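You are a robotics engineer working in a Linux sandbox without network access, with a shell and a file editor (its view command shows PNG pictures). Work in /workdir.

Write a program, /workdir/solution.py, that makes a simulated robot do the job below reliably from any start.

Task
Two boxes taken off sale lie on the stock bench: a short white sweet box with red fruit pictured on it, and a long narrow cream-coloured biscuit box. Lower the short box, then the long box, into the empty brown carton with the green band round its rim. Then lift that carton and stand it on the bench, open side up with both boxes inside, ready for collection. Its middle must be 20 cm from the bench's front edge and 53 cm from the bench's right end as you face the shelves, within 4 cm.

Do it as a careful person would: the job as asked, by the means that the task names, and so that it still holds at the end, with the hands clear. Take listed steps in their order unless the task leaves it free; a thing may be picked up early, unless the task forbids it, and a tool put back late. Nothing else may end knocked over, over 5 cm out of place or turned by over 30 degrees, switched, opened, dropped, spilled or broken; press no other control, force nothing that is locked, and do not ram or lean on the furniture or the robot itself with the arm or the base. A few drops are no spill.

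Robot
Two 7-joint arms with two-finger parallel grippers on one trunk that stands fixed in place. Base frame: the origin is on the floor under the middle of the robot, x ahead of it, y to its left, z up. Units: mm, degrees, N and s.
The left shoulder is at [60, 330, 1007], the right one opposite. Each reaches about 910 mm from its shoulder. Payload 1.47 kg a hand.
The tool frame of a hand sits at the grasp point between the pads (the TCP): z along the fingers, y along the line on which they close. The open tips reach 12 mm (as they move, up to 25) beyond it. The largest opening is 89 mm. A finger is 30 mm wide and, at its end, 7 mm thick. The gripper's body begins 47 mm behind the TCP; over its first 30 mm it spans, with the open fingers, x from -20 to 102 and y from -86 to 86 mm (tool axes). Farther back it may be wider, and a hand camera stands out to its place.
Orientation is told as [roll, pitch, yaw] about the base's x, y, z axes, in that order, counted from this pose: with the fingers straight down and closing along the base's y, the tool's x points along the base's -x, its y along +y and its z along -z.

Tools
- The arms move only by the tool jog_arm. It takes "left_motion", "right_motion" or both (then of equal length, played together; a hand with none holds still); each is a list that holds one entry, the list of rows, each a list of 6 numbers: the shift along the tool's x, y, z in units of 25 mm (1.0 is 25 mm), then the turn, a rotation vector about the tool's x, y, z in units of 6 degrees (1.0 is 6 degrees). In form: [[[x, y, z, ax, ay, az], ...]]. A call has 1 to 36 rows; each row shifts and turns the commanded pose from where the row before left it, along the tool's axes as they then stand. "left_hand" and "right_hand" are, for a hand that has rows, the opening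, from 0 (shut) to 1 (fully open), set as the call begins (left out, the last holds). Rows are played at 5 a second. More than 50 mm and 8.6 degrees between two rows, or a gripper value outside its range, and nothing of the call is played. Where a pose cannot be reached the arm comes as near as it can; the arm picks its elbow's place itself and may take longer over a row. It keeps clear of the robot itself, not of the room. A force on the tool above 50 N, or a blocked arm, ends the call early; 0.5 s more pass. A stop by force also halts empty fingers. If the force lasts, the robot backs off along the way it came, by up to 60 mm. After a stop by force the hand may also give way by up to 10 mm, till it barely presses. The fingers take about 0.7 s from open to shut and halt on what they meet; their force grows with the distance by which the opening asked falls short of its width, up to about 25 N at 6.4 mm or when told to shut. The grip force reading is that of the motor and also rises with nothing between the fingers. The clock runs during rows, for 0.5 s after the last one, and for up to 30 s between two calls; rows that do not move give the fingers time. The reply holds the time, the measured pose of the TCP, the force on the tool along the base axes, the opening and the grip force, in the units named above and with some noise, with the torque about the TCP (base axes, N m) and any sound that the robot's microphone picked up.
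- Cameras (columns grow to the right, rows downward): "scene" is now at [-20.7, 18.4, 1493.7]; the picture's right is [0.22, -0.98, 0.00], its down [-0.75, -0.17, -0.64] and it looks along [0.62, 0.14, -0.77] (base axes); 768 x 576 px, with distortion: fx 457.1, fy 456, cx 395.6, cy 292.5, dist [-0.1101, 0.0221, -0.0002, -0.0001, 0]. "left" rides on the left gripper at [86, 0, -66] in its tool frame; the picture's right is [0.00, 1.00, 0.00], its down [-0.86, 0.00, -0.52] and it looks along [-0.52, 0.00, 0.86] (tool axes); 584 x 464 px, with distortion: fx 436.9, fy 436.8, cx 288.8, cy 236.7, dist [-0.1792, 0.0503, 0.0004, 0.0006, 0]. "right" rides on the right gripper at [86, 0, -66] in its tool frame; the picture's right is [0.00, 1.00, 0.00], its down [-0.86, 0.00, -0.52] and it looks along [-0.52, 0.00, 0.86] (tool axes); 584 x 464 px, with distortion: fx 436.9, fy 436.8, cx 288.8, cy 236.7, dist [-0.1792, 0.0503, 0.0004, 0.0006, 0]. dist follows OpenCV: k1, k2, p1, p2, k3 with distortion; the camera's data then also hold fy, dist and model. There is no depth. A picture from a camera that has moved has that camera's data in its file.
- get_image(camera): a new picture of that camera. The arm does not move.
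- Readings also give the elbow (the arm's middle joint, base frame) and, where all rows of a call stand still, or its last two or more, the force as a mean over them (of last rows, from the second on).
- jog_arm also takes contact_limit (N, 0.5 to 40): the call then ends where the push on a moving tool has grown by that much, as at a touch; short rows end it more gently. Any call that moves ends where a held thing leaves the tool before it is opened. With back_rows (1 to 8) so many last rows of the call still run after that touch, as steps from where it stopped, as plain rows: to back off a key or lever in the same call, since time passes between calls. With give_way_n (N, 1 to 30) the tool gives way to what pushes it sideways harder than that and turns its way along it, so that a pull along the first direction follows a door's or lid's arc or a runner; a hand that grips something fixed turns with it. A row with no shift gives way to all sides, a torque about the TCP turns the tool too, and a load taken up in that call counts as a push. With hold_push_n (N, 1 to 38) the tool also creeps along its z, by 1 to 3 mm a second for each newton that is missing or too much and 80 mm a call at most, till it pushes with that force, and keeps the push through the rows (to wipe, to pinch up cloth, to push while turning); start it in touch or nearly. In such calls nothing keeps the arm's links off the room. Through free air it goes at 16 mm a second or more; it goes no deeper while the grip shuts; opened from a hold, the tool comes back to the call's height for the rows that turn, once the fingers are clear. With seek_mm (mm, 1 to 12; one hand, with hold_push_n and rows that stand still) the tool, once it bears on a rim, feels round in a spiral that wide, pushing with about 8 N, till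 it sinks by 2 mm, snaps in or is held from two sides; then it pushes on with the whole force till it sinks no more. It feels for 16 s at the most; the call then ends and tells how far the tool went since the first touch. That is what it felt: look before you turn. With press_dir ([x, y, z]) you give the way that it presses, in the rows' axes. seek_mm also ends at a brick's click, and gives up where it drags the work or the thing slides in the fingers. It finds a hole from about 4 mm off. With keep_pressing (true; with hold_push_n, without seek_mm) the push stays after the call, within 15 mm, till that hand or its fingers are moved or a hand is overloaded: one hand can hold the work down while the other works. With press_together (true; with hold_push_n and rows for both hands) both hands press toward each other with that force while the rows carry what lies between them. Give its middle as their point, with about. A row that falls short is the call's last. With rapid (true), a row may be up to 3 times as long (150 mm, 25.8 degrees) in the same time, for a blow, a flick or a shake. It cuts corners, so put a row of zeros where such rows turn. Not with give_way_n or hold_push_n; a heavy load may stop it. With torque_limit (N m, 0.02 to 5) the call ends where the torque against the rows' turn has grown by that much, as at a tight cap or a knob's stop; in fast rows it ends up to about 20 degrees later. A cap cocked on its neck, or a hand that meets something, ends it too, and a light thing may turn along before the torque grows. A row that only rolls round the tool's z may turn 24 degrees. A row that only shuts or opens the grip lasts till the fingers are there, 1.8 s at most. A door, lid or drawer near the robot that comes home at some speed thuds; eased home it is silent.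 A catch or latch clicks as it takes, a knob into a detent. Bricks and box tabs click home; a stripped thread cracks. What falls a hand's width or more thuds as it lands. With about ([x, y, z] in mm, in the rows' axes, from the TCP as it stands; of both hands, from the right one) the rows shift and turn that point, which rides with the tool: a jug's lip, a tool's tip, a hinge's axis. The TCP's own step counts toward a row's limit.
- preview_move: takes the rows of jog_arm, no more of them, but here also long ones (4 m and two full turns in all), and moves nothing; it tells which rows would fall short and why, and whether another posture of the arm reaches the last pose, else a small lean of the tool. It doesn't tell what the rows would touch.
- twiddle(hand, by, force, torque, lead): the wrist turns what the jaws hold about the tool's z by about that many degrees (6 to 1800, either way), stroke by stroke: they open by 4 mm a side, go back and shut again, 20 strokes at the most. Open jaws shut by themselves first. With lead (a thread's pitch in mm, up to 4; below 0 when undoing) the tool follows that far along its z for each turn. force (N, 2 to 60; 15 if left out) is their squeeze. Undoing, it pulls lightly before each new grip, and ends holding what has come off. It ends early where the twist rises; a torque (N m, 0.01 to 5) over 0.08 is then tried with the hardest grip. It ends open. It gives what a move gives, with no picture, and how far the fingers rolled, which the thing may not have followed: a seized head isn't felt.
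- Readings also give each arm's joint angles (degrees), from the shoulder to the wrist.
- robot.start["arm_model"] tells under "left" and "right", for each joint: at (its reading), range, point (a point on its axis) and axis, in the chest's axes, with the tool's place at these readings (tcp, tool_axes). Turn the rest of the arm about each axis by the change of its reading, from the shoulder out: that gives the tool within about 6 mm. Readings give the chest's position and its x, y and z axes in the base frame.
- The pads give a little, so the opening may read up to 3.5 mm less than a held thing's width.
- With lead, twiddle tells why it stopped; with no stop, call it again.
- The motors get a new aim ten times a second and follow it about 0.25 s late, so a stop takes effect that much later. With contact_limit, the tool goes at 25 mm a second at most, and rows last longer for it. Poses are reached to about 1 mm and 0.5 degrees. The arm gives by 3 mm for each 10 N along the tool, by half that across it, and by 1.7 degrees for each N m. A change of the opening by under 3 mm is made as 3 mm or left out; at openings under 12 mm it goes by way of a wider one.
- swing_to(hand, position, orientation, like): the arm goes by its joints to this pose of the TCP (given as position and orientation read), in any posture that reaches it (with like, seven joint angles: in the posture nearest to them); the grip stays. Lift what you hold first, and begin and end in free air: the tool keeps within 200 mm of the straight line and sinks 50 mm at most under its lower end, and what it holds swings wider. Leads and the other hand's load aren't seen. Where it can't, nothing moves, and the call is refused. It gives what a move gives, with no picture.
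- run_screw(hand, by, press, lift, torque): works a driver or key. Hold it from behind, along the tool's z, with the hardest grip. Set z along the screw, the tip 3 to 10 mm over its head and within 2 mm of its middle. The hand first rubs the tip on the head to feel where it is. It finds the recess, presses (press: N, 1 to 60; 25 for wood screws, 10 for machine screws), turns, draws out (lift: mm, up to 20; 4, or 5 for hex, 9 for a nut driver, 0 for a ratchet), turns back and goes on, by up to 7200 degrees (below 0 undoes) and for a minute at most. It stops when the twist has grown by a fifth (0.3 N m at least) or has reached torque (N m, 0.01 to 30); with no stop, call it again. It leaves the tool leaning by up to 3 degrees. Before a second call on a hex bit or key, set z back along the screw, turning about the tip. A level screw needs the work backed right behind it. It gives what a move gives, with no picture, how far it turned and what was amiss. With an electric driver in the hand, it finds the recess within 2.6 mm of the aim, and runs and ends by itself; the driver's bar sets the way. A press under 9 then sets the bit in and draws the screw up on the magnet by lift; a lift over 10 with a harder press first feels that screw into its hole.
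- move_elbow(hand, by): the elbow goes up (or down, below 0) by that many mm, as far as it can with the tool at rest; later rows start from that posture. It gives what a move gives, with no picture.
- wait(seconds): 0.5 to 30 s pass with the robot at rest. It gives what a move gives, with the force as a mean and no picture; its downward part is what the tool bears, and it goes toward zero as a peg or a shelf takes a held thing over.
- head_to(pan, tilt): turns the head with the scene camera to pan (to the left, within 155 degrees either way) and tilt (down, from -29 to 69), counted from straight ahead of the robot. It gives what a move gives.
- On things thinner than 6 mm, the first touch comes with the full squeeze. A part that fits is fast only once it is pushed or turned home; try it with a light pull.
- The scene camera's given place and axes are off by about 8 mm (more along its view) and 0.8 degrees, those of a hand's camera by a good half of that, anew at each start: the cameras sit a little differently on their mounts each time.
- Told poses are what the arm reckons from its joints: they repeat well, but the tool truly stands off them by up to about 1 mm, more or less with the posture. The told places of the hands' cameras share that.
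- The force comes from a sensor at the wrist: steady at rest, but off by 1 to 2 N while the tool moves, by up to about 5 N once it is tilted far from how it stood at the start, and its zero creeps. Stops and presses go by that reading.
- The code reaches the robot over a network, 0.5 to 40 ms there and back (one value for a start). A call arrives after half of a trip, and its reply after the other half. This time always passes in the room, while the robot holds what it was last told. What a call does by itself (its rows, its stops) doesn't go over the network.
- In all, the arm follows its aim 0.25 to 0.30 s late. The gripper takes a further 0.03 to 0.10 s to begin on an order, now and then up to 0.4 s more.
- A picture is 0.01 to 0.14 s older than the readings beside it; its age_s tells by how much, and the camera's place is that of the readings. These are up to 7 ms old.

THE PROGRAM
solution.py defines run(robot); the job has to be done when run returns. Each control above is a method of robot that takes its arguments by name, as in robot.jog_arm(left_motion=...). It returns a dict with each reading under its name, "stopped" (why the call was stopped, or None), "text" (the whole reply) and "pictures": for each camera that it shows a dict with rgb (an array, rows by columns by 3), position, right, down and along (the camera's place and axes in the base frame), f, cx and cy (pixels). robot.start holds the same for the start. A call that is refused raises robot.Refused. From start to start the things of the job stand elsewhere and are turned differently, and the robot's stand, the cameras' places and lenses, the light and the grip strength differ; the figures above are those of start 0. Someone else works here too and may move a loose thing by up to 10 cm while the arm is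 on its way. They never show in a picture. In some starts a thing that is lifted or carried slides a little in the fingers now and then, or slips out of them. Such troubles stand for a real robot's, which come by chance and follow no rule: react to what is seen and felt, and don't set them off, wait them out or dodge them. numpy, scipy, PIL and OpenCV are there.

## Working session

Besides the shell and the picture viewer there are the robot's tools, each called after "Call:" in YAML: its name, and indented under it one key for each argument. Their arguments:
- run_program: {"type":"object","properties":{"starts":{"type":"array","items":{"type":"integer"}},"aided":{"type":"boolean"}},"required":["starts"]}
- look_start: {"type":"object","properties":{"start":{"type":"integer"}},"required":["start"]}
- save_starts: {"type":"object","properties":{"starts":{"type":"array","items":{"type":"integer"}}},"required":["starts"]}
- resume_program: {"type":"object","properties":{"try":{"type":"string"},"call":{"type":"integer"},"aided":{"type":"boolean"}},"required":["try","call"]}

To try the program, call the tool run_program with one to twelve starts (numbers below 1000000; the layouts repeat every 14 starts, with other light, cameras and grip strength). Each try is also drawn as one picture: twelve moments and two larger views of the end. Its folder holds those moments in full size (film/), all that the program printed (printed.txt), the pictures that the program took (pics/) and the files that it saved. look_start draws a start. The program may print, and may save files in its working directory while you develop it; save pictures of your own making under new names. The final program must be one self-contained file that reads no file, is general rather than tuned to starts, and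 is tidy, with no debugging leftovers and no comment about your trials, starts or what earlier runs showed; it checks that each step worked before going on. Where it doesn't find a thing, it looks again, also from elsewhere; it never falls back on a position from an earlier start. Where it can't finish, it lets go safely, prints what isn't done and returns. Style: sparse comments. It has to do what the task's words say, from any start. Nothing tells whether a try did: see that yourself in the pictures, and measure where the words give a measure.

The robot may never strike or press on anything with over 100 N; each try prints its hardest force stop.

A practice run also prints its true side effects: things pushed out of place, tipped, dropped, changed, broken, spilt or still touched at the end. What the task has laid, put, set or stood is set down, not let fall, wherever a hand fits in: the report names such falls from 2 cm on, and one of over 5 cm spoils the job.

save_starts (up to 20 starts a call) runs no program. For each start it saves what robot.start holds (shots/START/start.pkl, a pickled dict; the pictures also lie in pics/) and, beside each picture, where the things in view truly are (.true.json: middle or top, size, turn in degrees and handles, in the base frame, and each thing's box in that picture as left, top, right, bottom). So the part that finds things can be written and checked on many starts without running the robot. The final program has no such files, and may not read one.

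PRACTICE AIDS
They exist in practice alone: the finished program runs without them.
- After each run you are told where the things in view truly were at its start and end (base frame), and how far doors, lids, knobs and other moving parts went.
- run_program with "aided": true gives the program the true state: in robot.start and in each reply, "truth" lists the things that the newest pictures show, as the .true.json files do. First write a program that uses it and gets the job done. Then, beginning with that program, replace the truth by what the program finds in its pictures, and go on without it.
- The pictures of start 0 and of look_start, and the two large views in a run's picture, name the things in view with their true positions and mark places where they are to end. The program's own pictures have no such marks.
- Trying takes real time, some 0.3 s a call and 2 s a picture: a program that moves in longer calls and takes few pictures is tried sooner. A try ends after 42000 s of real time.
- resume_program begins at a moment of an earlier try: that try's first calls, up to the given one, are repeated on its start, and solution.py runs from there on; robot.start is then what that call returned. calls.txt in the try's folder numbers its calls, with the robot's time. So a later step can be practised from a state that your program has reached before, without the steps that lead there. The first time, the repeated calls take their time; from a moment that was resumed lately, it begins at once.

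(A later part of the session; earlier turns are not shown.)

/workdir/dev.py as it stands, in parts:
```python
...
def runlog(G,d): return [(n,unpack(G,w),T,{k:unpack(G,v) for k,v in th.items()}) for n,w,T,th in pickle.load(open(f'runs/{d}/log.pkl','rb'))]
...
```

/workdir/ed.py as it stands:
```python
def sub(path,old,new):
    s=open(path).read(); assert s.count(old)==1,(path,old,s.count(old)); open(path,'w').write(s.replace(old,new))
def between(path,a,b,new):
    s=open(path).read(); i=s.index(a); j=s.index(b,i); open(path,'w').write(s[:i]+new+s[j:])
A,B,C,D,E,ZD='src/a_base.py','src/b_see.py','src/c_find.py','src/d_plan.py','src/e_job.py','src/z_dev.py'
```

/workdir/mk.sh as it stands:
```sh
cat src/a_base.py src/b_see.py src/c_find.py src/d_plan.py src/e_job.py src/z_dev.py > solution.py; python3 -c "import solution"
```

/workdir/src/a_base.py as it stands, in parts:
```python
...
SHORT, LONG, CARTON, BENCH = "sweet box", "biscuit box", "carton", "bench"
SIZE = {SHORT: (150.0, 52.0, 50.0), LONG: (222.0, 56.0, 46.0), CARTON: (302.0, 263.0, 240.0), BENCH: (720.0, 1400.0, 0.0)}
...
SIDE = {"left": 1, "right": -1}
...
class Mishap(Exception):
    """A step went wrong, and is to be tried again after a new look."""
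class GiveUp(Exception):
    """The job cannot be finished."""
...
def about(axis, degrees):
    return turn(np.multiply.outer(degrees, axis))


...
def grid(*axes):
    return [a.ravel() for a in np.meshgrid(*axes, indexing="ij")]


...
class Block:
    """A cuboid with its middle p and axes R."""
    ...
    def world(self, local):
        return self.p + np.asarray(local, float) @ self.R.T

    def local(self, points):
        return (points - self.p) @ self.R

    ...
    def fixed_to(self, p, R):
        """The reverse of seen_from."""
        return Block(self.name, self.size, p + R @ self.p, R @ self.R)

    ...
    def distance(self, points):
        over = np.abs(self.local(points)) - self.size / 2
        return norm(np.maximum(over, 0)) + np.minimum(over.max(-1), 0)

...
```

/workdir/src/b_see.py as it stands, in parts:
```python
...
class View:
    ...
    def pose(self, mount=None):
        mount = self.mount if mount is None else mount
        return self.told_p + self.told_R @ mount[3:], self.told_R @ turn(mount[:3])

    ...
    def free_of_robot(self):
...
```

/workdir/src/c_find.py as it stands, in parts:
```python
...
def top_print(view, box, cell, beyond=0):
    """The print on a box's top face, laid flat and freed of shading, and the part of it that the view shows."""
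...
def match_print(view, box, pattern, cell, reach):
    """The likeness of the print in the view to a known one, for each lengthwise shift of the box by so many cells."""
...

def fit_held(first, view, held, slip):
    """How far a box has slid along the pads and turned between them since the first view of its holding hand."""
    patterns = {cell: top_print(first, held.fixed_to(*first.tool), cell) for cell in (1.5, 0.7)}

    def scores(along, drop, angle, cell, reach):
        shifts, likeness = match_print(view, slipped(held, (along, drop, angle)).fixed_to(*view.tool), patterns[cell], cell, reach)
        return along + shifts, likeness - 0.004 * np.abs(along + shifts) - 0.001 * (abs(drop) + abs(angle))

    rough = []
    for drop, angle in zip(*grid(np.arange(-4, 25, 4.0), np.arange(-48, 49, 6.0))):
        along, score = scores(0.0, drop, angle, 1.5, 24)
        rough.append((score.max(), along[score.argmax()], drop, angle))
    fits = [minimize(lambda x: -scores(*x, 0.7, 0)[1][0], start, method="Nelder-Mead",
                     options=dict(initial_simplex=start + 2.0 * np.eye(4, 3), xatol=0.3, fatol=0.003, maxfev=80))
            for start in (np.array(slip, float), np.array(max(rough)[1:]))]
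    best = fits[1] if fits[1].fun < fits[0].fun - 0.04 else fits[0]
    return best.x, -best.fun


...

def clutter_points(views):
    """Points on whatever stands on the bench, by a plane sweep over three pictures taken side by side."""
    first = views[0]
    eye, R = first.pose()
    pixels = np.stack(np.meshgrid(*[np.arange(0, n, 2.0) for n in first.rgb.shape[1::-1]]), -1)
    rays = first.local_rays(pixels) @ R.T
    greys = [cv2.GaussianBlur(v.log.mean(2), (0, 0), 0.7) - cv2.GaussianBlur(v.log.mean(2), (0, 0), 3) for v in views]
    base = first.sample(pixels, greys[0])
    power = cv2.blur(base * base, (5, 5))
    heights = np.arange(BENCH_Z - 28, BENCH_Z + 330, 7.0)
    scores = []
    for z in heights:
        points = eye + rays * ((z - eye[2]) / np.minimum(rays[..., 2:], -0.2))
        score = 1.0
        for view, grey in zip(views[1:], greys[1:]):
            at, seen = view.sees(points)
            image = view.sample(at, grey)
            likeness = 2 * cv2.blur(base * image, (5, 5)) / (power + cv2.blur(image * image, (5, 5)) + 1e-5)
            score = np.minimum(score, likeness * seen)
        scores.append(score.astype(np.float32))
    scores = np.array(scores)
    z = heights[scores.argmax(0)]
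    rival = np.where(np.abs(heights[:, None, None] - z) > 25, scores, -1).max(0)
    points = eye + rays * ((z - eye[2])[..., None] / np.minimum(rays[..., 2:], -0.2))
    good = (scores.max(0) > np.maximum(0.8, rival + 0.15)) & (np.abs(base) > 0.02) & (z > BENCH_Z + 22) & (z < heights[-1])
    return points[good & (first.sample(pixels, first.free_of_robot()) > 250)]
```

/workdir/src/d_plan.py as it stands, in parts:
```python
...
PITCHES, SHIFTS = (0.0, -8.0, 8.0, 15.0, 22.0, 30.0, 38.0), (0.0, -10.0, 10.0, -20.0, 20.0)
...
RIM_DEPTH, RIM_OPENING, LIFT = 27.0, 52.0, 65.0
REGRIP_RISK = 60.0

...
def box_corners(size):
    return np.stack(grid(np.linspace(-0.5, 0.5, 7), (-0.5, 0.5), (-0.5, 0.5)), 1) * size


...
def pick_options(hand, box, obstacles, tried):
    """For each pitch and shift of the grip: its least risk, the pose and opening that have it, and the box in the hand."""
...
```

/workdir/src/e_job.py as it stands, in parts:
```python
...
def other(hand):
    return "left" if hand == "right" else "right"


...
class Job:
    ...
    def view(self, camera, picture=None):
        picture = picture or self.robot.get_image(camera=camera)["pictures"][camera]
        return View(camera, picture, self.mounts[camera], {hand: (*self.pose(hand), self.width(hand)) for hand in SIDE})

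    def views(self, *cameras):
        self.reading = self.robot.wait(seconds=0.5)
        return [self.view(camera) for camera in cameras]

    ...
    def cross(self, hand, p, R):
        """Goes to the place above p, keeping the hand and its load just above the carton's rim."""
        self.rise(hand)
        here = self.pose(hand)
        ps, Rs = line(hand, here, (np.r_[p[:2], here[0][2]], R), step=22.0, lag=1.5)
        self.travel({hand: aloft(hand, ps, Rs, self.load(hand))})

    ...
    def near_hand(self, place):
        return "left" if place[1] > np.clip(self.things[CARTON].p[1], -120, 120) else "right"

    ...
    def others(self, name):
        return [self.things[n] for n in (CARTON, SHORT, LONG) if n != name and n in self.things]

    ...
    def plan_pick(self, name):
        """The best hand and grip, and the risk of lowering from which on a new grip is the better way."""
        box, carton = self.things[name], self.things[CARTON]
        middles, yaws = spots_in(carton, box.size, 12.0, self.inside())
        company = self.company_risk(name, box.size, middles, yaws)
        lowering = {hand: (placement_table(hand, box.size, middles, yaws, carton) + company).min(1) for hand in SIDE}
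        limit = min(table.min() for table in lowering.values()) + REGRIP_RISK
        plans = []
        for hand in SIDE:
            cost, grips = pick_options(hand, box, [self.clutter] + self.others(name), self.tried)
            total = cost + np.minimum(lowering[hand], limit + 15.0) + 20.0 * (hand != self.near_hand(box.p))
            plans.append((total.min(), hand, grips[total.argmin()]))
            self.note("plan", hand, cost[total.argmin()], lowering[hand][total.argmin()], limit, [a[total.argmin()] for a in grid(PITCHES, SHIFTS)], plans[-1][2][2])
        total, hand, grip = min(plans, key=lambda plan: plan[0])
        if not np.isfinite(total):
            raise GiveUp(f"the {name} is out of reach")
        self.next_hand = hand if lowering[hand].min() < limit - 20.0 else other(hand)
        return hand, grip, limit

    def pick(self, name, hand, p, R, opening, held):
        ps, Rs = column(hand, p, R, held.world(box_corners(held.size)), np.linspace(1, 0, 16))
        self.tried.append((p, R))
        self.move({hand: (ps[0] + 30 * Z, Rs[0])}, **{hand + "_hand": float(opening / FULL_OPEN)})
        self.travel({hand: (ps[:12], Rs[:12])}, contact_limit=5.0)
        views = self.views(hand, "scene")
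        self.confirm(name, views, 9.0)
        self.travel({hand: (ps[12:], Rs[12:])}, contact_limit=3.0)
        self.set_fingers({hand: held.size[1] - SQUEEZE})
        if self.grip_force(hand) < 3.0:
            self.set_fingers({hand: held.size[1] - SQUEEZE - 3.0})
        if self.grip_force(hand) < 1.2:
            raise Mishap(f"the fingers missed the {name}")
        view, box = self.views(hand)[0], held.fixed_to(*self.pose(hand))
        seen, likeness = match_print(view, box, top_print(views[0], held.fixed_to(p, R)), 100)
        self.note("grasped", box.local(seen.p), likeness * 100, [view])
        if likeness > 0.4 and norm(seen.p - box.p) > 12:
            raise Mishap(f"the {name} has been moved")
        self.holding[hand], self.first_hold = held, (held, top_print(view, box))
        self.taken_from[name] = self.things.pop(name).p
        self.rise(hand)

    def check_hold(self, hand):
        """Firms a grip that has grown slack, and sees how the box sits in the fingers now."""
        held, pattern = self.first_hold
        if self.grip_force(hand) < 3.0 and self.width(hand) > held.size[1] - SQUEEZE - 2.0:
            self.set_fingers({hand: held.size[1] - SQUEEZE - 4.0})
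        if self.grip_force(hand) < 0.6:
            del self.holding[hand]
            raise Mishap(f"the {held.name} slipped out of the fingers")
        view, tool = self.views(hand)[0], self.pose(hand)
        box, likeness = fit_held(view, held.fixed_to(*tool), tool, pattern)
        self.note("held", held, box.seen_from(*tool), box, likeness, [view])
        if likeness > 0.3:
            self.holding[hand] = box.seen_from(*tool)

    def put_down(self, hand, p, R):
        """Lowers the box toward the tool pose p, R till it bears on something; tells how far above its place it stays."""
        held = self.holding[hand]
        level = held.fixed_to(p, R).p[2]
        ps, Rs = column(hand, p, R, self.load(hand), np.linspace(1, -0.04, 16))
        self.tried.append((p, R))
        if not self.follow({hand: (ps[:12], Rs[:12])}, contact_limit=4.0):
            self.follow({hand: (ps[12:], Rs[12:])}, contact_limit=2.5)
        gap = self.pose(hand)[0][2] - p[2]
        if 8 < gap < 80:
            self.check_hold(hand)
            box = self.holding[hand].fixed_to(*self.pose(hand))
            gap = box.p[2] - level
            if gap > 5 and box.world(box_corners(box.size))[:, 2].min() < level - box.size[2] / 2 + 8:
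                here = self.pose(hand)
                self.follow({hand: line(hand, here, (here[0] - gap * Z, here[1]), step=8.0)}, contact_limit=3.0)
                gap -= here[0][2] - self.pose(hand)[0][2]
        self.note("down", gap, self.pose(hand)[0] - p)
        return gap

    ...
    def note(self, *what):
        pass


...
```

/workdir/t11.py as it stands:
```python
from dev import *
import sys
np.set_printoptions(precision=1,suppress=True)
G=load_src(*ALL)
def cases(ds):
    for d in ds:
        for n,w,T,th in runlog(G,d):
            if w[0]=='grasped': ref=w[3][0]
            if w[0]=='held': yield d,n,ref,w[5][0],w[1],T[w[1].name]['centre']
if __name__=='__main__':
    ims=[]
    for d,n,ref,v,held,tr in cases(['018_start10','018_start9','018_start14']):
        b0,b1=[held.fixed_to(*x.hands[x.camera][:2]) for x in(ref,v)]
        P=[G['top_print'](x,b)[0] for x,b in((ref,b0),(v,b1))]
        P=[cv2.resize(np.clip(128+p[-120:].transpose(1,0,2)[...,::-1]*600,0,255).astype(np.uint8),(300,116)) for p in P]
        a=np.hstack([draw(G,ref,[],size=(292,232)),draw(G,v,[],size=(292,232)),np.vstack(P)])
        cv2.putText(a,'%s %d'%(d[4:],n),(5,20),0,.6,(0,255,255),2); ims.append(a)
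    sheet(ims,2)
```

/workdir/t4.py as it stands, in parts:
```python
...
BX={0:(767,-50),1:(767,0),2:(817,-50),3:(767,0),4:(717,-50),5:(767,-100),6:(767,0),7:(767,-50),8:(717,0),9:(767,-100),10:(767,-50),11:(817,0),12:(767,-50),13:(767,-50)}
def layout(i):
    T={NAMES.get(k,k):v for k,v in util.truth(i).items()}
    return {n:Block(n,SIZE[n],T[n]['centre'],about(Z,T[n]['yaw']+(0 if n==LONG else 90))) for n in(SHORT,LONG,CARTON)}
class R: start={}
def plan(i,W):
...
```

```bash
cd /workdir && python3 - <<'EOF'
from ed import *
between(C,'def fit_held','def clutter_points','''def lengthwise_shift(before, after, box):
    """How far the print on a box has moved along it between two views; 0 unless that is plain to see."""
    shifts, likeness = match_print(after, box, top_print(before, box, 1.0), 1.0, 100)
    plain = likeness.max() > max(0.35, likeness[np.abs(shifts) < 8].max() + 0.12)
    return float(shifts[likeness.argmax()]) if plain else 0.0


def fit_held(first, view, held):
    """Where a held box sits in the hand now: since the first view it may have slid and turned between the pads."""
    patterns = {cell: top_print(first, held.fixed_to(*first.tool), cell) for cell in (1.5, 0.7)}

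    def slipped(along, drop, angle):
        shift = along * held.R[:, 0] + drop * np.cross(held.R[:, 0], Y)
        return Block(held.name, held.size, about(Y, angle) @ (held.p + shift), about(Y, angle) @ held.R)

    def scores(along, drop, angle, cell, reach):
        shifts, likeness = match_print(view, slipped(along, drop, angle).fixed_to(*view.tool), patterns[cell], cell, reach)
        return shifts, likeness - 0.004 * np.abs(along + shifts) - 0.001 * (abs(drop) + abs(angle))

    rough = []
    for drop, angle in zip(*grid(np.arange(-4, 25, 4.0), np.arange(-48, 49, 6.0))):
        shifts, score = scores(0.0, drop, angle, 1.5, 24)
        rough.append((score.max(), shifts[score.argmax()], drop, angle))
    near, far = [minimize(lambda x: -scores(*x, 0.7, 0)[1][0], start, method="Nelder-Mead",
                          options=dict(initial_simplex=start + 2.0 * np.eye(4, 3), xatol=0.3, fatol=0.003, maxfev=80))
                 for start in (np.zeros(3), np.array(max(rough)[1:]))]
    best = far if far.fun < near.fun - 0.04 else near
    return slipped(*best.x), -best.fun


''')
between(E,'''        view, box = self.views(hand)[0], held.fixed_to''','''        self.taken_from[name] =''','''        view = self.views(hand)[0]
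        self.note("grasped", lengthwise_shift(views[0], view, held.fixed_to(p, R)), 0, [view])
        if abs(lengthwise_shift(views[0], view, held.fixed_to(p, R))) > 10:
            raise Mishap(f"the {name} has been moved")
        self.holding[hand], self.first_hold = held, (view, held)
''')
sub(E,'held, pattern = self.first_hold','first, held = self.first_hold')
between(E,'''        view, tool = self.views(hand)[0], self.pose(hand)''','''    def put_down''','''        view = self.views(hand)[0]
        box, likeness = fit_held(first, view, held)
        self.note("held", held, box, box.fixed_to(*view.tool), likeness, [view])
        if likeness > 0.3:
            self.holding[hand] = box

''')
EOF
cat > t12.py <<'EOF'
from t11 import *
def old():
    ref=None
    for n,w,T,th in runlog(G,'017_start10'):
        if w[0]=='held' and n==184: ref,held=w[5][0],w[1]
        if w[0]=='held' and n>184: yield '017_start10',n,ref,w[5][0],held,T[held.name]['centre']
import itertools
ds=sys.argv[1:] or ['018_start10','018_start9','018_start12','018_start14']
for d,n,ref,v,held,tr in itertools.chain(cases(ds[1:2]),old()):
    h,q=G['fit_held'](ref,v,held)
    b=h.fixed_to(*v.tool); b0=held.fixed_to(*v.tool)
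    print(d,n,held.name[:5],h.p-held.p,G['turn_of'](h.R@held.R.T)[1].round(1),'q%.2f'%q,'err',(b.p-tr)@b.R,'nom',(b0.p-tr)@b0.R)
# grasp check: real, and with a simulated 30 mm move (the earlier view's camera displaced)
for d in ds:
    L=runlog(G,d)
    for k,(n,w,T,th) in enumerate(L):
        if w[0]=='grasped':
            before=L[k-1][1][4][0]; v=w[3][0]; box=L[k+1][1][1].fixed_to(*v.tool); out=[]
            for s in (0,30,-30,60,-60):
                p=before.told_p.copy(); before.free_of_robot(); before.told_p=p-s*box.R[:,0]
                sh,l=G['match_print'](v,box,G['top_print'](before,box,1.0),1.0,100)
                out.append('%d:%d (%.2f %.2f)'%(s,G['lengthwise_shift'](before,v,box),l.max(),l[abs(sh)<8].max())); before.told_p=p
            print(d,n,box.name[:5],*out)
EOF
python3 t12.py
```

```text
018_start9 38 sweet [ 0.9 -0.  -0.8] -0.1 q0.89 err [ 0.2 -0.5  0.7] nom [-0.6 -0.5 -0.1]
018_start9 41 sweet [ 0.7 -0.  -0.3] -0.4 q0.78 err [-0.7 -0.3  0.9] nom [-1.3 -0.3  0.6]
018_start9 81 biscu [-2.   0.   6.4] -5.5 q0.67 err [ 1.   0.3 -0.3] nom [2.9 0.3 5.9]
018_start9 85 biscu [-1.   0.   9.2] -1.9 q0.50 err [ 2.6  0.8 -3. ] nom [3.4 0.8 6.1]
018_start9 93 biscu [-1.   0.   7.9] -2.1 q0.54 err [ 2.6 -0.1 -1.4] nom [ 3.5 -0.1  6.4]
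017_start10 188 biscu [-14.9   0.   12.2] -43.9 q0.64 err [-0.2  1.6 -0.9] nom [14.1  1.6 11.7]
017_start10 193 biscu [-18.2  -0.   22.8] -37.2 q0.55 err [  3.2   0.7 -10.1] nom [14.6  0.7 12.8]
017_start10 200 biscu [-17.9   0.   13.6] -49.3 q0.52 err [ 0.4  0.4 -0.2] nom [18.1  0.4 13.2]
017_start10 205 biscu [-19.3   0.   16.6] -46.8 q0.57 err [ 1.1  0.9 -3.9] nom [17.2  0.9 13.2]
017_start10 228 biscu [-6.2  0.   9.1] -18.4 q0.52 err [ 2.5  0.9 -3.7] nom [7.4 0.9 4.8]
018_start10 35 sweet 0:0 (0.58 0.58) 30:32 (0.60 0.05) -30:-28 (0.60 0.20) 60:61 (0.62 0.07) -60:-57 (0.63 0.16)
018_start10 77 biscu 0:0 (0.62 0.62) 30:30 (0.62 0.11) -30:-30 (0.61 0.09) 60:60 (0.65 0.07) -60:0 (0.23 0.05)
018_start10 136 biscu 0:0 (0.65 0.65) 30:31 (0.65 0.11) -30:-29 (0.63 0.09) 60:61 (0.67 0.04) -60:-59 (0.35 0.03)
018_start9 35 sweet 0:0 (0.70 0.70) 30:33 (0.71 0.12) -30:-27 (0.72 0.14) 60:63 (0.71 0.23) -60:-56 (0.68 0.11)
018_start9 77 biscu 0:0 (0.74 0.74) 30:30 (0.75 0.13) -30:-30 (0.74 0.14) 60:60 (0.78 0.09) -60:-60 (0.63 0.02)
018_start12 35 sweet 0:0 (0.74 0.74) 30:31 (0.74 0.18) -30:-29 (0.74 0.11) 60:61 (0.74 0.07) -60:-59 (0.54 0.12)
018_start12 77 biscu 0:0 (0.77 0.77) 30:30 (0.77 0.17) -30:-30 (0.77 0.07) 60:60 (0.78 0.05) -60:0 (0.28 0.04)
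018_start14 35 sweet 0:0 (0.73 0.73) 30:32 (0.73 0.17) -30:-28 (0.73 0.13) 60:62 (0.74 0.08) -60:-58 (0.56 0.11)
018_start14 114 biscu 0:0 (0.81 0.81) 30:30 (0.81 0.17) -30:-30 (0.81 0.14) 60:60 (0.82 0.14) -60:-59 (0.71 0.06)
```

```bash
cd /workdir && python3 - <<'EOF'
from ed import *
between(C,'def lengthwise_shift','def fit_held','''def same_print(before, after, box):
    """Whether two views show the same print where the box is thought to lie."""
    return match_print(after, box, top_print(before, box, 1.0), 1.0, 8)[1].max() > 0.3


''')
between(C,'''    near, far = [minimize''','''def clutter_points''','''    starts = np.array([(0, 0, 0, 0)] + sorted(rough)[-3:])[:, 1:]
    fits = [minimize(lambda x: -scores(*x, 0.7, 0)[1][0], start, method="Nelder-Mead",
                     options=dict(initial_simplex=start + 2.0 * np.eye(4, 3), xatol=0.3, fatol=0.003, maxfev=70)) for start in starts]
    best = min(fits, key=lambda fit: fit.fun + 0.04 * (fit is not fits[0]))
    return slipped(*best.x), -best.fun


''')
between(E,'''        self.note("grasped"''','''        self.holding[hand], self.first_hold =''','''        self.note("grasped", 0, 0, [view])
        if self.regrips[name] < 2 and not same_print(views[0], view, held.fixed_to(p, R)):
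            self.regrips[name] += 1
            raise Mishap(f"the {name} is not gripped at its middle")
''')
EOF
sh mk.sh; cat > t13.py <<'EOF'
from t4 import *
import collections
rng=np.random.default_rng(int(sys.argv[1]))
def gap(a,b):
    return min(a.distance(b.world(box_corners(b.size)*[1,1,0])*[1,1,0]+[0,0,a.p[2]]).min(), b.distance(a.world(np.stack(grid(np.linspace(-.5,.5,15),np.linspace(-.5,.5,15),[0.]),1)*a.size)*[1,1,0]+[0,0,b.p[2]]).min())
for k in range(int(sys.argv[2])):
    i=rng.integers(14); W=layout(i); name=[SHORT,LONG,CARTON][rng.integers(3)]
    bench=Block(BENCH,SIZE[BENCH],(BX[i][0],BX[i][1]+20,780),np.eye(3))
    while True:
        a=rng.uniform(0,2*np.pi); d=rng.uniform(60,100)*np.array([np.cos(a),np.sin(a),0])
        b=Block(name,W[name].size,W[name].p+d,W[name].R@about(Z,rng.uniform(-8,8)))
        g=min(gap(b,W[n]) for n in W if n!=name)
        if g>5 and (np.abs(bench.local(b.world(box_corners(b.size)))[:,:2])<bench.size[:2]/2+15).all(): break
    W[name]=b
    print('%2d %s %s gap %3.0f'%(i,name[:5],d[:2].round(),g),plan(i,W),flush=True)
EOF
(python3 t13.py 1 40 > p1.txt 2>&1 &) ; python3 t13.py 2 40 > p2.txt 2>&1; sleep 20; cat p1.txt p2.txt | cut -c1-230
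```

```text
 6 biscu [ 63. -20.] gap  57  | r pick   1 p 0 s  0 r 0 place  61 uv[54.  6.]  -90 | l pick   3 p15 s  0 r 0 place  27 uv[-42.   0.]  -90 | carry 4 spin 0.0
 3 sweet [-83.  43.] gap 280  | r pick   2 p 8 s  0 r 0 place  55 uv[54.  6.]   90 | l pick   3 p15 s  0 r 0 place  24 uv[-42.   0.]  -90 | carry 2 spin 0.0
 9 biscu [89. 16.] gap  70  | r pick   1 p 0 s  0 r 0 place  55 uv[-48. -12.]   90 | l pick   6 p 0 s-10 r 0 place  37 uv[48.  0.]   90 | carry 7 spin 0.0
11 sweet [ 17. -70.] gap 237  | r pick   1 p 0 s  0 r 0 place  63 uv[54.  6.]  -90 | l pick   2 p 8 s  0 r 0 place  28 uv[-42.  -0.]  -90 | carry 5 spin 0.0
13 sweet [-56.  39.] gap 204  | r pick   1 p 0 s  0 r 0 place  49 uv[-42.  12.]  -90 | l pick   2 p 8 s  0 r 0 place  40 uv[48. -0.]  -90 | carry 3 spin 0.0
 0 carto [-15.  78.] gap  14  | r pick   1 p 0 s  0 r 0 place  51 uv[-48. -12.]   90 | l pick   6 p 8 s  0 r 0 place  29 uv[42. -0.]  -90 | carry 5 spin 0.0
10 carto [53. 84.] gap 108  | r pick   1 p 0 s  0 r 0 place 152 uv[-12. -12.]    0 | l pick   9 p15 s  0 r 7 place  86 uv[0. 0.]    0 | carry 7 spin 0.0
 4 sweet [-65. -64.] gap  97  | r pick   1 p 0 s  0 r 0 place  46 uv[48. 12.]  -90 | l pick   2 p 8 s  0 r 0 place  29 uv[-42.   0.]   90 | carry 1 spin 0.0
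10 carto [79. 20.] gap  44  | r pick  17 p 0 s  0 r14 place 158 uv[-24.  12.]    0 | l pick   1 p 0 s  0 r 0 (inf>142) ASIDE [504. 185.] -90 | r pick   2 p 8 s  0 r 0 place  82 uv[0. 0.]    0 | carry 10 spin 0.0
 5 sweet [-59. -73.] gap 107  | r pick   2 p 8 s  0 r 0 place  45 uv[42. -0.]   90 | l pick   2 p 8 s  0 r 0 place  39 uv[-48.   0.]  -90 | carry 7 spin 0.0
11 sweet [ 43. -68.] gap 241  | r pick   1 p 0 s  0 r 0 place  63 uv[54.  6.]  -90 | l pick   2 p 8 s  0 r 0 place  28 uv[-42.  -0.]  -90 | carry 5 spin 0.0
13 carto [56. 74.] gap  78  | r pick   1 p 0 s  0 r 0 place  74 uv[ 54. -18.]   90 | l pick   6 p 0 s-10 r 0 place  38 uv[-42.  -0.]   90 | carry 7 spin 0.0
10 carto [33. 86.] gap 102  | r pick   1 p 0 s  0 r 0 place 117 uv[-18.  24.]    0 | l pick   2 p 8 s  0 r 0 place  84 uv[ 0. 12.]    0 | carry 6 spin 0.0
 6 sweet [ 58. -75.] gap 242  | r pick   7 p 8 s-10 r 0 place  70 uv[54. -6.]   90 | l pick   3 p15 s  0 r 0 place  27 uv[-42.   0.]  -90 | carry 4 spin 0.0
 4 biscu [-9. 60.] gap 159  | r pick   1 p 0 s  0 r 0 place  46 uv[48. 12.]  -90 | l pick   2 p 8 s  0 r 0 place  29 uv[-42.   0.]   90 | carry 1 spin 0.0
 3 carto [ 37. -61.] gap 139  | r pick   2 p 8 s  0 r 0 place  57 uv[54.  6.]   90 | l pick   3 p15 s  0 r 0 place  26 uv[-42.   0.]  -90 | carry 2 spin 0.0
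 9 biscu [ 81. -45.] gap  11  | r pick   1 p 0 s  0 r 0 place  55 uv[-48. -12.]   90 | l pick  18 p 0 s-10 r 0 place  37 uv[48.  0.]   90 | carry 7 spin 0.0
 1 biscu [ 31. -55.] gap  41  | r pick   5 p 8 s  0 r 0 place  49 uv[-48.   0.]  -90 | l pick   2 p 8 s  0 r 0 place  29 uv[42.  0.]   90 | carry 3 spin 0.0
 6 sweet [-51.  51.] gap  94  | r pick   1 p 0 s  0 r 0 place  61 uv[54.  6.]  -90 | l pick   3 p15 s  0 r 0 place  27 uv[-42.   0.]  -90 | carry 4 spin 0.0
10 sweet [ 27. -68.] gap  91  | r pick   1 p 0 s  0 r 0 place 113 uv[ 42. -18.]   90 | l pick   6 p 0 s-10 r 0 place 104 uv[-60.  -0.]  -90 | carry 4 spin 0.0
12 sweet [70. -2.] gap  47  | r pick  21 p15 s-10 r14 place  47 uv[-48.   0.]   90 | l pick   6 p 0 s-10 r 0 place  35 uv[48. -0.]  -90 | carry 4 spin 0.0
 4 sweet [-4. 90.] gap  74  | r pick   6 p 0 s  0 r 0 place  46 uv[48. 12.]  -90 | l pick   2 p 8 s  0 r 0 place  29 uv[-42.   0.]   90 | carry 1 spin 0.0
10 sweet [-11. -74.] gap  98  | r pick   1 p 0 s  0 r 0 place 113 uv[ 42. -18.]   90 | l pick   6 p 0 s-10 r 0 place 104 uv[-60.  -0.]  -90 | carry 4 spin 0.0
 8 biscu [53. 43.] gap 138  | r pick   2 p-8 s  0 r 0 place  47 uv[42. 24.]  -90 | l pick   2 p 8 s  0 r 0 place  38 uv[-48.  -0.]   90 | carry 2 spin 0.0
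 2 sweet [-32.  77.] gap  23  | r pick   2 p 0 s  0 r 0 place  64 uv[-54.   6.]  -90 | l pick   2 p 8 s  0 r 0 place  29 uv[42. -0.]   90 | carry 6 spin 0.0
12 carto [70. 37.] gap  53  | r pick  22 p 0 s-10 r14 place  86 uv[-66.  12.]   90 | l pick   6 p 0 s-10 r 0 place  28 uv[42. -0.]  -90 | carry 5 spin 0.0
 3 sweet [-91.  -3.] gap 324  | r pick   2 p 8 s  0 r 0 place  55 uv[54.  6.]   90 | l pick   3 p15 s  0 r 0 place  24 uv[-42.   0.]  -90 | carry 2 spin 0.0
12 carto [-65. -11.] gap  39  | r pick  14 p 8 s  0 r14 place  48 uv[-54.  -0.]   90 | l pick   6 p 0 s-10 r 0 place  34 uv[36. -0.]   90 | carry 3 spin 0.0
 6 biscu [-26.  90.] gap 193  | r pick   1 p 0 s  0 r 0 place  61 uv[54.  6.]  -90 | l pick   3 p15 s  0 r 0 place  27 uv[-42.   0.]  -90 | carry 4 spin 0.0
13 carto [29. 70.] gap  73  | r pick   2 p-8 s  0 r 0 place  60 uv[ 48. -24.]   90 | l pick   6 p 0 s-10 r 0 place  36 uv[-48.  -0.]   90 | carry 5 spin 0.0
 1 carto [90. -7.] gap  53  | r pick   2 p 0 s  0 r 0 place 119 uv[-60. -24.]   90 | l pick   2 p 8 s  0 r 0 place  41 uv[24. -0.]  -90 | carry 8 spin 0.0
12 biscu [-55.  51.] gap 110  | r pick  23 p 8 s 10 r 7 place  54 uv[-48.  -6.]   90 | l pick   6 p 0 s-10 r 0 place  35 uv[48. -0.]  -90 | carry 4 spin 0.0
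 0 sweet [-99.   4.] gap  59  | r pick   1 p 0 s  0 r 0 place  51 uv[-48. -12.]   90 | l pick   2 p 8 s  0 r 0 place  31 uv[42. -0.]  -90 | carry 3 spin 0.0
 7 carto [72.  8.] gap  38  | r pick   1 p 0 s  0 r 0 place  93 uv[6. 0.] -180 | l pick   2 p 8 s  0 r 0 place  82 uv[0. 0.] -180 | carry 6 spin 0.0
 5 sweet [ 49. -68.] gap 139  | r pick   9 p 8 s  0 r 7 place  44 uv[42. -6.]   90 | l pick   2 p 8 s  0 r 0 place  39 uv[-48.   0.]  -90 | carry 7 spin 0.0
10 biscu [48. 50.] gap 359  | r pick  32 p 0 s  0 r28 place  87 uv[-66. -18.]   90 | l pick   1 p 0 s  0 r 0 (inf>81) ASIDE [520. 171.] 90 | r pick   2 p 8 s  0 r 0 place  24 uv[42.  0.]  -90 | carry 4 spin 0.0
 1 biscu [ 22. -81.] gap  24  | r pick   5 p 8 s  0 r 0 place  49 uv[-48.   0.]  -90 | l pick   3 p 8 s  0 r 0 place  29 uv[42.  0.]   90 | carry 3 spin 0.0
 2 carto [-1. 63.] gap  61  | r pick   1 p 0 s  0 r 0 place  60 uv[-54.  -6.]   90 | l pick  15 p15 s  0 r 7 place  27 uv[42.  0.]   90 | carry 7 spin 0.0
 5 biscu [ 12. -80.] gap  36  | r pick   7 p 0 s  0 r 7 place  50 uv[48.  6.]  -90 | l pick   3 p 8 s  0 r 0 place  34 uv[-48.   0.]   90 | carry 7 spin 0.0
 7 sweet [34. 80.] gap  99  | r pick   1 p 0 s  0 r 0 place  64 uv[54. -6.]   90 | l pick   2 p 8 s  0 r 0 place  29 uv[-42.   0.]  -90 | carry 4 spin 0.0
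11 sweet [-28.  88.] gap  71  | r pick   1 p 0 s  0 r 0 place  63 uv[54. -6.]   90 | l pick   2 p 8 s  0 r 0 place  28 uv[-42.  -0.]  -90 | carry 5 spin 0.0
 4 biscu [ -9. -67.] gap  35  | r pick   1 p 0 s  0 r 0 place  46 uv[48. 12.]  -90 | l pick   2 p 8 s  0 r 0 place  29 uv[-42.   0.]   90 | carry 1 spin 0.0
 7 sweet [-45. -69.] gap 249  | r pick   1 p 0 s  0 r 0 place  64 uv[54.  6.]  -90 | l pick   2 p 8 s  0 r 0 place  29 uv[-42.   0.]  -90 | carry 4 spin 0.0
10 biscu [ 86. -18.] gap 287  | r pick  32 p 0 s  0 r28 place  87 uv[-66. -18.]   90 | l pick   1 p 0 s  0 r 0 (inf>81) ASIDE [526. 199.] -90 | r pick   3 p 8 s  0 r 0 place  24 uv[42.  0.]  -90 | carry 4 spin 0.0
 0 sweet [-46.  66.] gap  14  | r pick   5 p-8 s  0 r 0 place  50 uv[-42. -24.]   90 | l pick   2 p 8 s  0 r 0 place  39 uv[48.  0.]  -90 | carry 3 spin 0.0
12 carto [-83.  -9.] gap  48  | r pick  14 p 8 s  0 r14 place  47 uv[-54.  -0.]   90 | l pick   6 p 0 s-10 r 0 place  33 uv[36. -0.]   90 | carry 4 spin 0.0
 2 biscu [ 66. -53.] gap  85  | r pick   1 p 0 s  0 r 0 place  64 uv[-54.   6.]  -90 | l pick   3 p 8 s  0 r 0 place  29 uv[42. -0.]   90 | carry 6 spin 0.0
 6 biscu [-26. -69.] gap  31  | r pick   1 p 0 s  0 r 0 place  61 uv[54.  6.]  -90 | l pick   4 p15 s  0 r 0 place  27 uv[-42.   0.]  -90 | carry 4 spin 0.0
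 0 sweet [50. 36.] gap  69  | r pick   3 p-8 s  0 r 0 place  50 uv[-42. -24.]   90 | l pick   2 p 8 s  0 r 0 place  39 uv[48.  0.]  -90 | carry 3 spin 0.0
 8 biscu [ 75. -56.] gap  54  | r pick   2 p-8 s  0 r 0 place  47 uv[42. 24.]  -90 | l pick   9 p 8 s  0 r 7 place  38 uv[-48.  -0.]   90 | carry 2 spin 0.0
 9 carto [22. 63.] gap  43  | r pick   1 p 0 s  0 r 0 place  51 uv[-42. -12.]   90 | l pick   9 p 0 s-10 r 0 place  39 uv[48. -0.]   90 | carry 7 spin 0.0
11 biscu [46. 40.] gap 124  | r pick   1 p 0 s  0 r 0 place  63 uv[54.  6.]  -90 | l pick  15 p 8 s  0 r14 place  24 uv[-48.   0.]  -90 | carry 5 spin 0.0
 5 sweet [-76.  24.] gap  10  | r pick  26 p-8 s  0 r 7 place  47 uv[42. 24.]  -90 | l pick   2 p 8 s  0 r 0 place  39 uv[-48.   0.]  -90 | carry 7 spin 0.0
 8 biscu [ 83. -35.] gap  73  | r pick   2 p-8 s  0 r 0 place  47 uv[42. 24.]  -90 | l pick   3 p 8 s  0 r 0 place  38 uv[-48.  -0.]   90 | carry 2 spin 0.0
12 biscu [-31. -76.] gap  11  | r pick  23 p 8 s 10 r 7 place  54 uv[-48.  -6.]   90 | l pick  12 p 0 s-10 r 0 place  35 uv[48. -0.]  -90 | carry 4 spin 0.0
10 sweet [ 82. -40.] gap  76  | r pick   6 p 8 s  0 r 0 place 112 uv[42.  6.]  -90 | l pick   6 p 0 s-10 r 0 place 104 uv[-60.  -0.]  -90 | carry 4 spin 0.0
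 0 sweet [93.  6.] gap 111  | r pick  12 p 0 s  0 r14 place  38 uv[-54. -12.]   90 | l pick   3 p15 s  0 r 0 place  27 uv[42. -0.]  -90 | carry 3 spin 0.0
11 sweet [77. -9.] gap 190  | r pick   1 p 0 s  0 r 0 place  63 uv[54.  6.]  -90 | l pick   2 p 8 s  0 r 0 place  28 uv[-42.  -0.]  -90 | carry 5 spin 0.0
 3 sweet [-57.  48.] gap 279  | r pick   2 p 8 s  0 r 0 place  55 uv[54.  6.]   90 | l pick   3 p15 s  0 r 0 place  24 uv[-42.   0.]  -90 | carry 2 spin 0.0
 8 sweet [41. 55.] gap  76  | r pick   2 p-8 s  0 r 0 place  47 uv[42. 24.]  -90 | l pick   5 p 8 s  0 r 0 place  38 uv[-48.  -0.]   90 | carry 2 spin 0.0
10 sweet [-54. -47.] gap  64  | r pick   2 p 0 s  0 r 0 place 113 uv[ 42. -18.]   90 | l pick   6 p 0 s-10 r 0 place 104 uv[-60.  -0.]  -90 | carry 4 spin 0.0
 6 carto [64. 25.] gap  83  | r pick   2 p 8 s  0 r 0 place 106 uv[60. -6.]  -90 | l pick   6 p 0 s-10 r 0 place  27 uv[-42.   0.]   90 | carry 7 spin 0.0
13 carto [62. 26.] gap 123  | r pick   1 p 0 s  0 r 0 place  67 uv[48. -6.]   90 | l pick   1 p 0 s  0 r 0 place  52 uv[-48.  -0.]   90 | carry 6 spin 0.0
 1 carto [ 78. -54.] gap   9  | r pick  35 p 0 s  0 r21 (149>145) ASIDE [ 601. -197.] 0 | r pick   2 p 0 s  0 r 0 place  96 uv[-18. -12.]    0 | l pick   2 p 8 s  0 r 0 place  81 uv[0. 0.]    0 | carry 5 spin 0.0
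 3 sweet [ 84. -12.] gap 338  | r pick   2 p 8 s  0 r 0 place  55 uv[54.  6.]   90 | l pick   3 p15 s  0 r 0 place  24 uv[-42.   0.]  -90 | carry 2 spin 0.0
 1 sweet [-55. -52.] gap 101  | r pick   2 p 8 s  0 r 0 place  49 uv[-48.   0.]  -90 | l pick   2 p 8 s  0 r 0 place  29 uv[42. -0.]  -90 | carry 3 spin 0.0
 8 carto [ 37. -73.] gap  95  | r pick   2 p 8 s  0 r 0 place  65 uv[48. -0.]   90 | l pick   6 p 0 s-10 r 0 place  34 uv[-42.   0.]   90 | carry 2 spin 0.0
 6 biscu [ 83. -13.] gap  59  | r pick   1 p 0 s  0 r 0 place  61 uv[54.  6.]  -90 | l pick   3 p15 s  0 r 0 place  27 uv[-42.   0.]  -90 | carry 4 spin 0.0
11 sweet [ 61. -55.] gap 234  | r pick   1 p 0 s  0 r 0 place  63 uv[54.  6.]  -90 | l pick   2 p 8 s  0 r 0 place  28 uv[-42.  -0.]  -90 | carry 5 spin 0.0
 8 sweet [-68. -22.] gap 191  | r pick   2 p-8 s  0 r 0 place  47 uv[42. 24.]  -90 | l pick   5 p 8 s  0 r 0 place  38 uv[-48.  -0.]   90 | carry 2 spin 0.0
 8 sweet [ 72. -48.] gap 166  | r pick   2 p-8 s  0 r 0 place  47 uv[42. 24.]  -90 | l pick   5 p 8 s  0 r 0 place  38 uv[-48.  -0.]   90 | carry 2 spin 0.0
 6 sweet [-91.  20.] gap 108  | r pick   1 p 0 s  0 r 0 place  61 uv[54.  6.]  -90 | l pick   3 p15 s  0 r 0 place  27 uv[-42.   0.]  -90 | carry 4 spin 0.0
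 1 carto [ 65. -24.] gap  33  | r pick  10 p 0 s  0 r 0 place  64 uv[-54.  -6.]   90 | l pick   2 p 8 s  0 r 0 place  34 uv[42.  0.]  -90 | carry 5 spin 0.0
 8 biscu [-21. -60.] gap   8  | r pick   2 p-8 s  0 r 0 place  47 uv[42. 24.]  -90 | l pick  37 p 8 s  0 r21 place  30 uv[-60.  -0.]  -90 | carry 2 spin 0.0
11 biscu [-61. -63.] gap  42  | r pick   1 p 0 s  0 r 0 place  63 uv[54.  6.]  -90 | l pick   3 p 8 s  0 r 0 place  28 uv[-42.  -0.]  -90 | carry 5 spin 0.0
 9 sweet [43. 62.] gap  15  | r pick   4 p 0 s  0 r 0 place  55 uv[-48. -12.]   90 | l pick   7 p 0 s-10 r 0 place  37 uv[48.  0.]   90 | carry 7 spin 0.0
 0 carto [-22. -87.] gap  22  | r pick   4 p-8 s  0 r 0 place  49 uv[-42. -24.]   90 | l pick   2 p 8 s  0 r 0 place  40 uv[48.  0.]  -90 | carry 2 spin 0.0
10 sweet [-57. -80.] gap 111  | r pick   1 p 0 s  0 r 0 place 113 uv[ 42. -18.]   90 | l pick   6 p 0 s-10 r 0 place 104 uv[-60.  -0.]  -90 | carry 4 spin 0.0
 2 biscu [-35. -72.] gap  66  | r pick   1 p 0 s  0 r 0 place  64 uv[-54.   6.]  -90 | l pick  11 p 8 s  0 r 0 place  29 uv[42. -0.]   90 | carry 6 spin 0.0
 3 carto [ 48. -43.] gap 121  | r pick   2 p 8 s  0 r 0 place  58 uv[54.  6.]   90 | l pick   3 p15 s  0 r 0 place  26 uv[-42.  -0.]  -90 | carry 2 spin 0.0
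```

```bash
cd /workdir && python3 - <<'EOF'
from ed import *
sub(D,'REGRIP_RISK = 60.0','REGRIP_RISK = 45.0')
between(E,'''        limit = min(table.min()''','''    def pick(''','''        regrip = min(table.min() for table in lowering.values()) + REGRIP_RISK
        plans = []
        for hand in SIDE:
            cost, grips = pick_options(hand, box, [self.clutter] + self.others(name), self.tried)
            total = cost + np.minimum(lowering[hand], regrip + 10.0) + 20.0 * (hand != self.near_hand(box.p))
            k = total.argmin()
            plans.append((total[k], hand, grips[k], lowering[hand][k]))
            self.note("plan", hand, cost[k], lowering[hand][k], regrip, [a[k] for a in grid(PITCHES, SHIFTS)], grips[k][2])
        total, hand, grip, planned = min(plans, key=lambda plan: plan[0])
        if not np.isfinite(total):
            raise GiveUp(f"the {name} is out of reach")
        self.next_hand = hand if lowering[hand].min() < regrip - 10.0 else other(hand)
        return hand, grip, planned + REGRIP_RISK if planned < regrip + 10.0 else regrip

''')
EOF
sh mk.sh; python3 -c "
from t4 import *
print(plan(10,layout(10)))
W=layout(10); W[SHORT].p+=[27,-68,0]; print(plan(10,W))
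W=layout(10); W[CARTON].p+=[0,60,0]; print(plan(10,W))
W=layout(10); W[CARTON].p+=[-40,-20,0]; print(plan(10,W))"
```

```text
 | r pick  32 p 0 s  0 r28 place  72 uv[-66. -18.]   90 | l pick   1 p 0 s  0 r 0 (inf>66) ASIDE [504. 185.] 90 | r pick   2 p 8 s  0 r 0 place  24 uv[42.  0.]  -90 | carry 4 spin 0.0
 | r pick   1 p 0 s  0 r 0 place 104 uv[-54.  -6.]   90 | l pick   1 p 0 s  0 r 0 (inf>72) ASIDE [504. 185.] 90 | r pick   2 p 8 s  0 r 0 place  26 uv[42.  0.]  -90 | carry 4 spin 0.0
 | r pick   1 p 0 s  0 r 0 place  84 uv[ 48. -12.]   90 | l pick   1 p 0 s  0 r 0 place  67 uv[-42.  -0.]  -90 | carry 4 spin 0.0
 | r pick  95 p15 s-10 r28 place 109 uv[-66.  24.]   90 | l pick   1 p 0 s  0 r 0 (127>65) ASIDE [504. 185.] 90 | r pick   2 p 8 s  0 r 0 place  22 uv[42.  0.]  -90 | carry 4 spin 0.0
```

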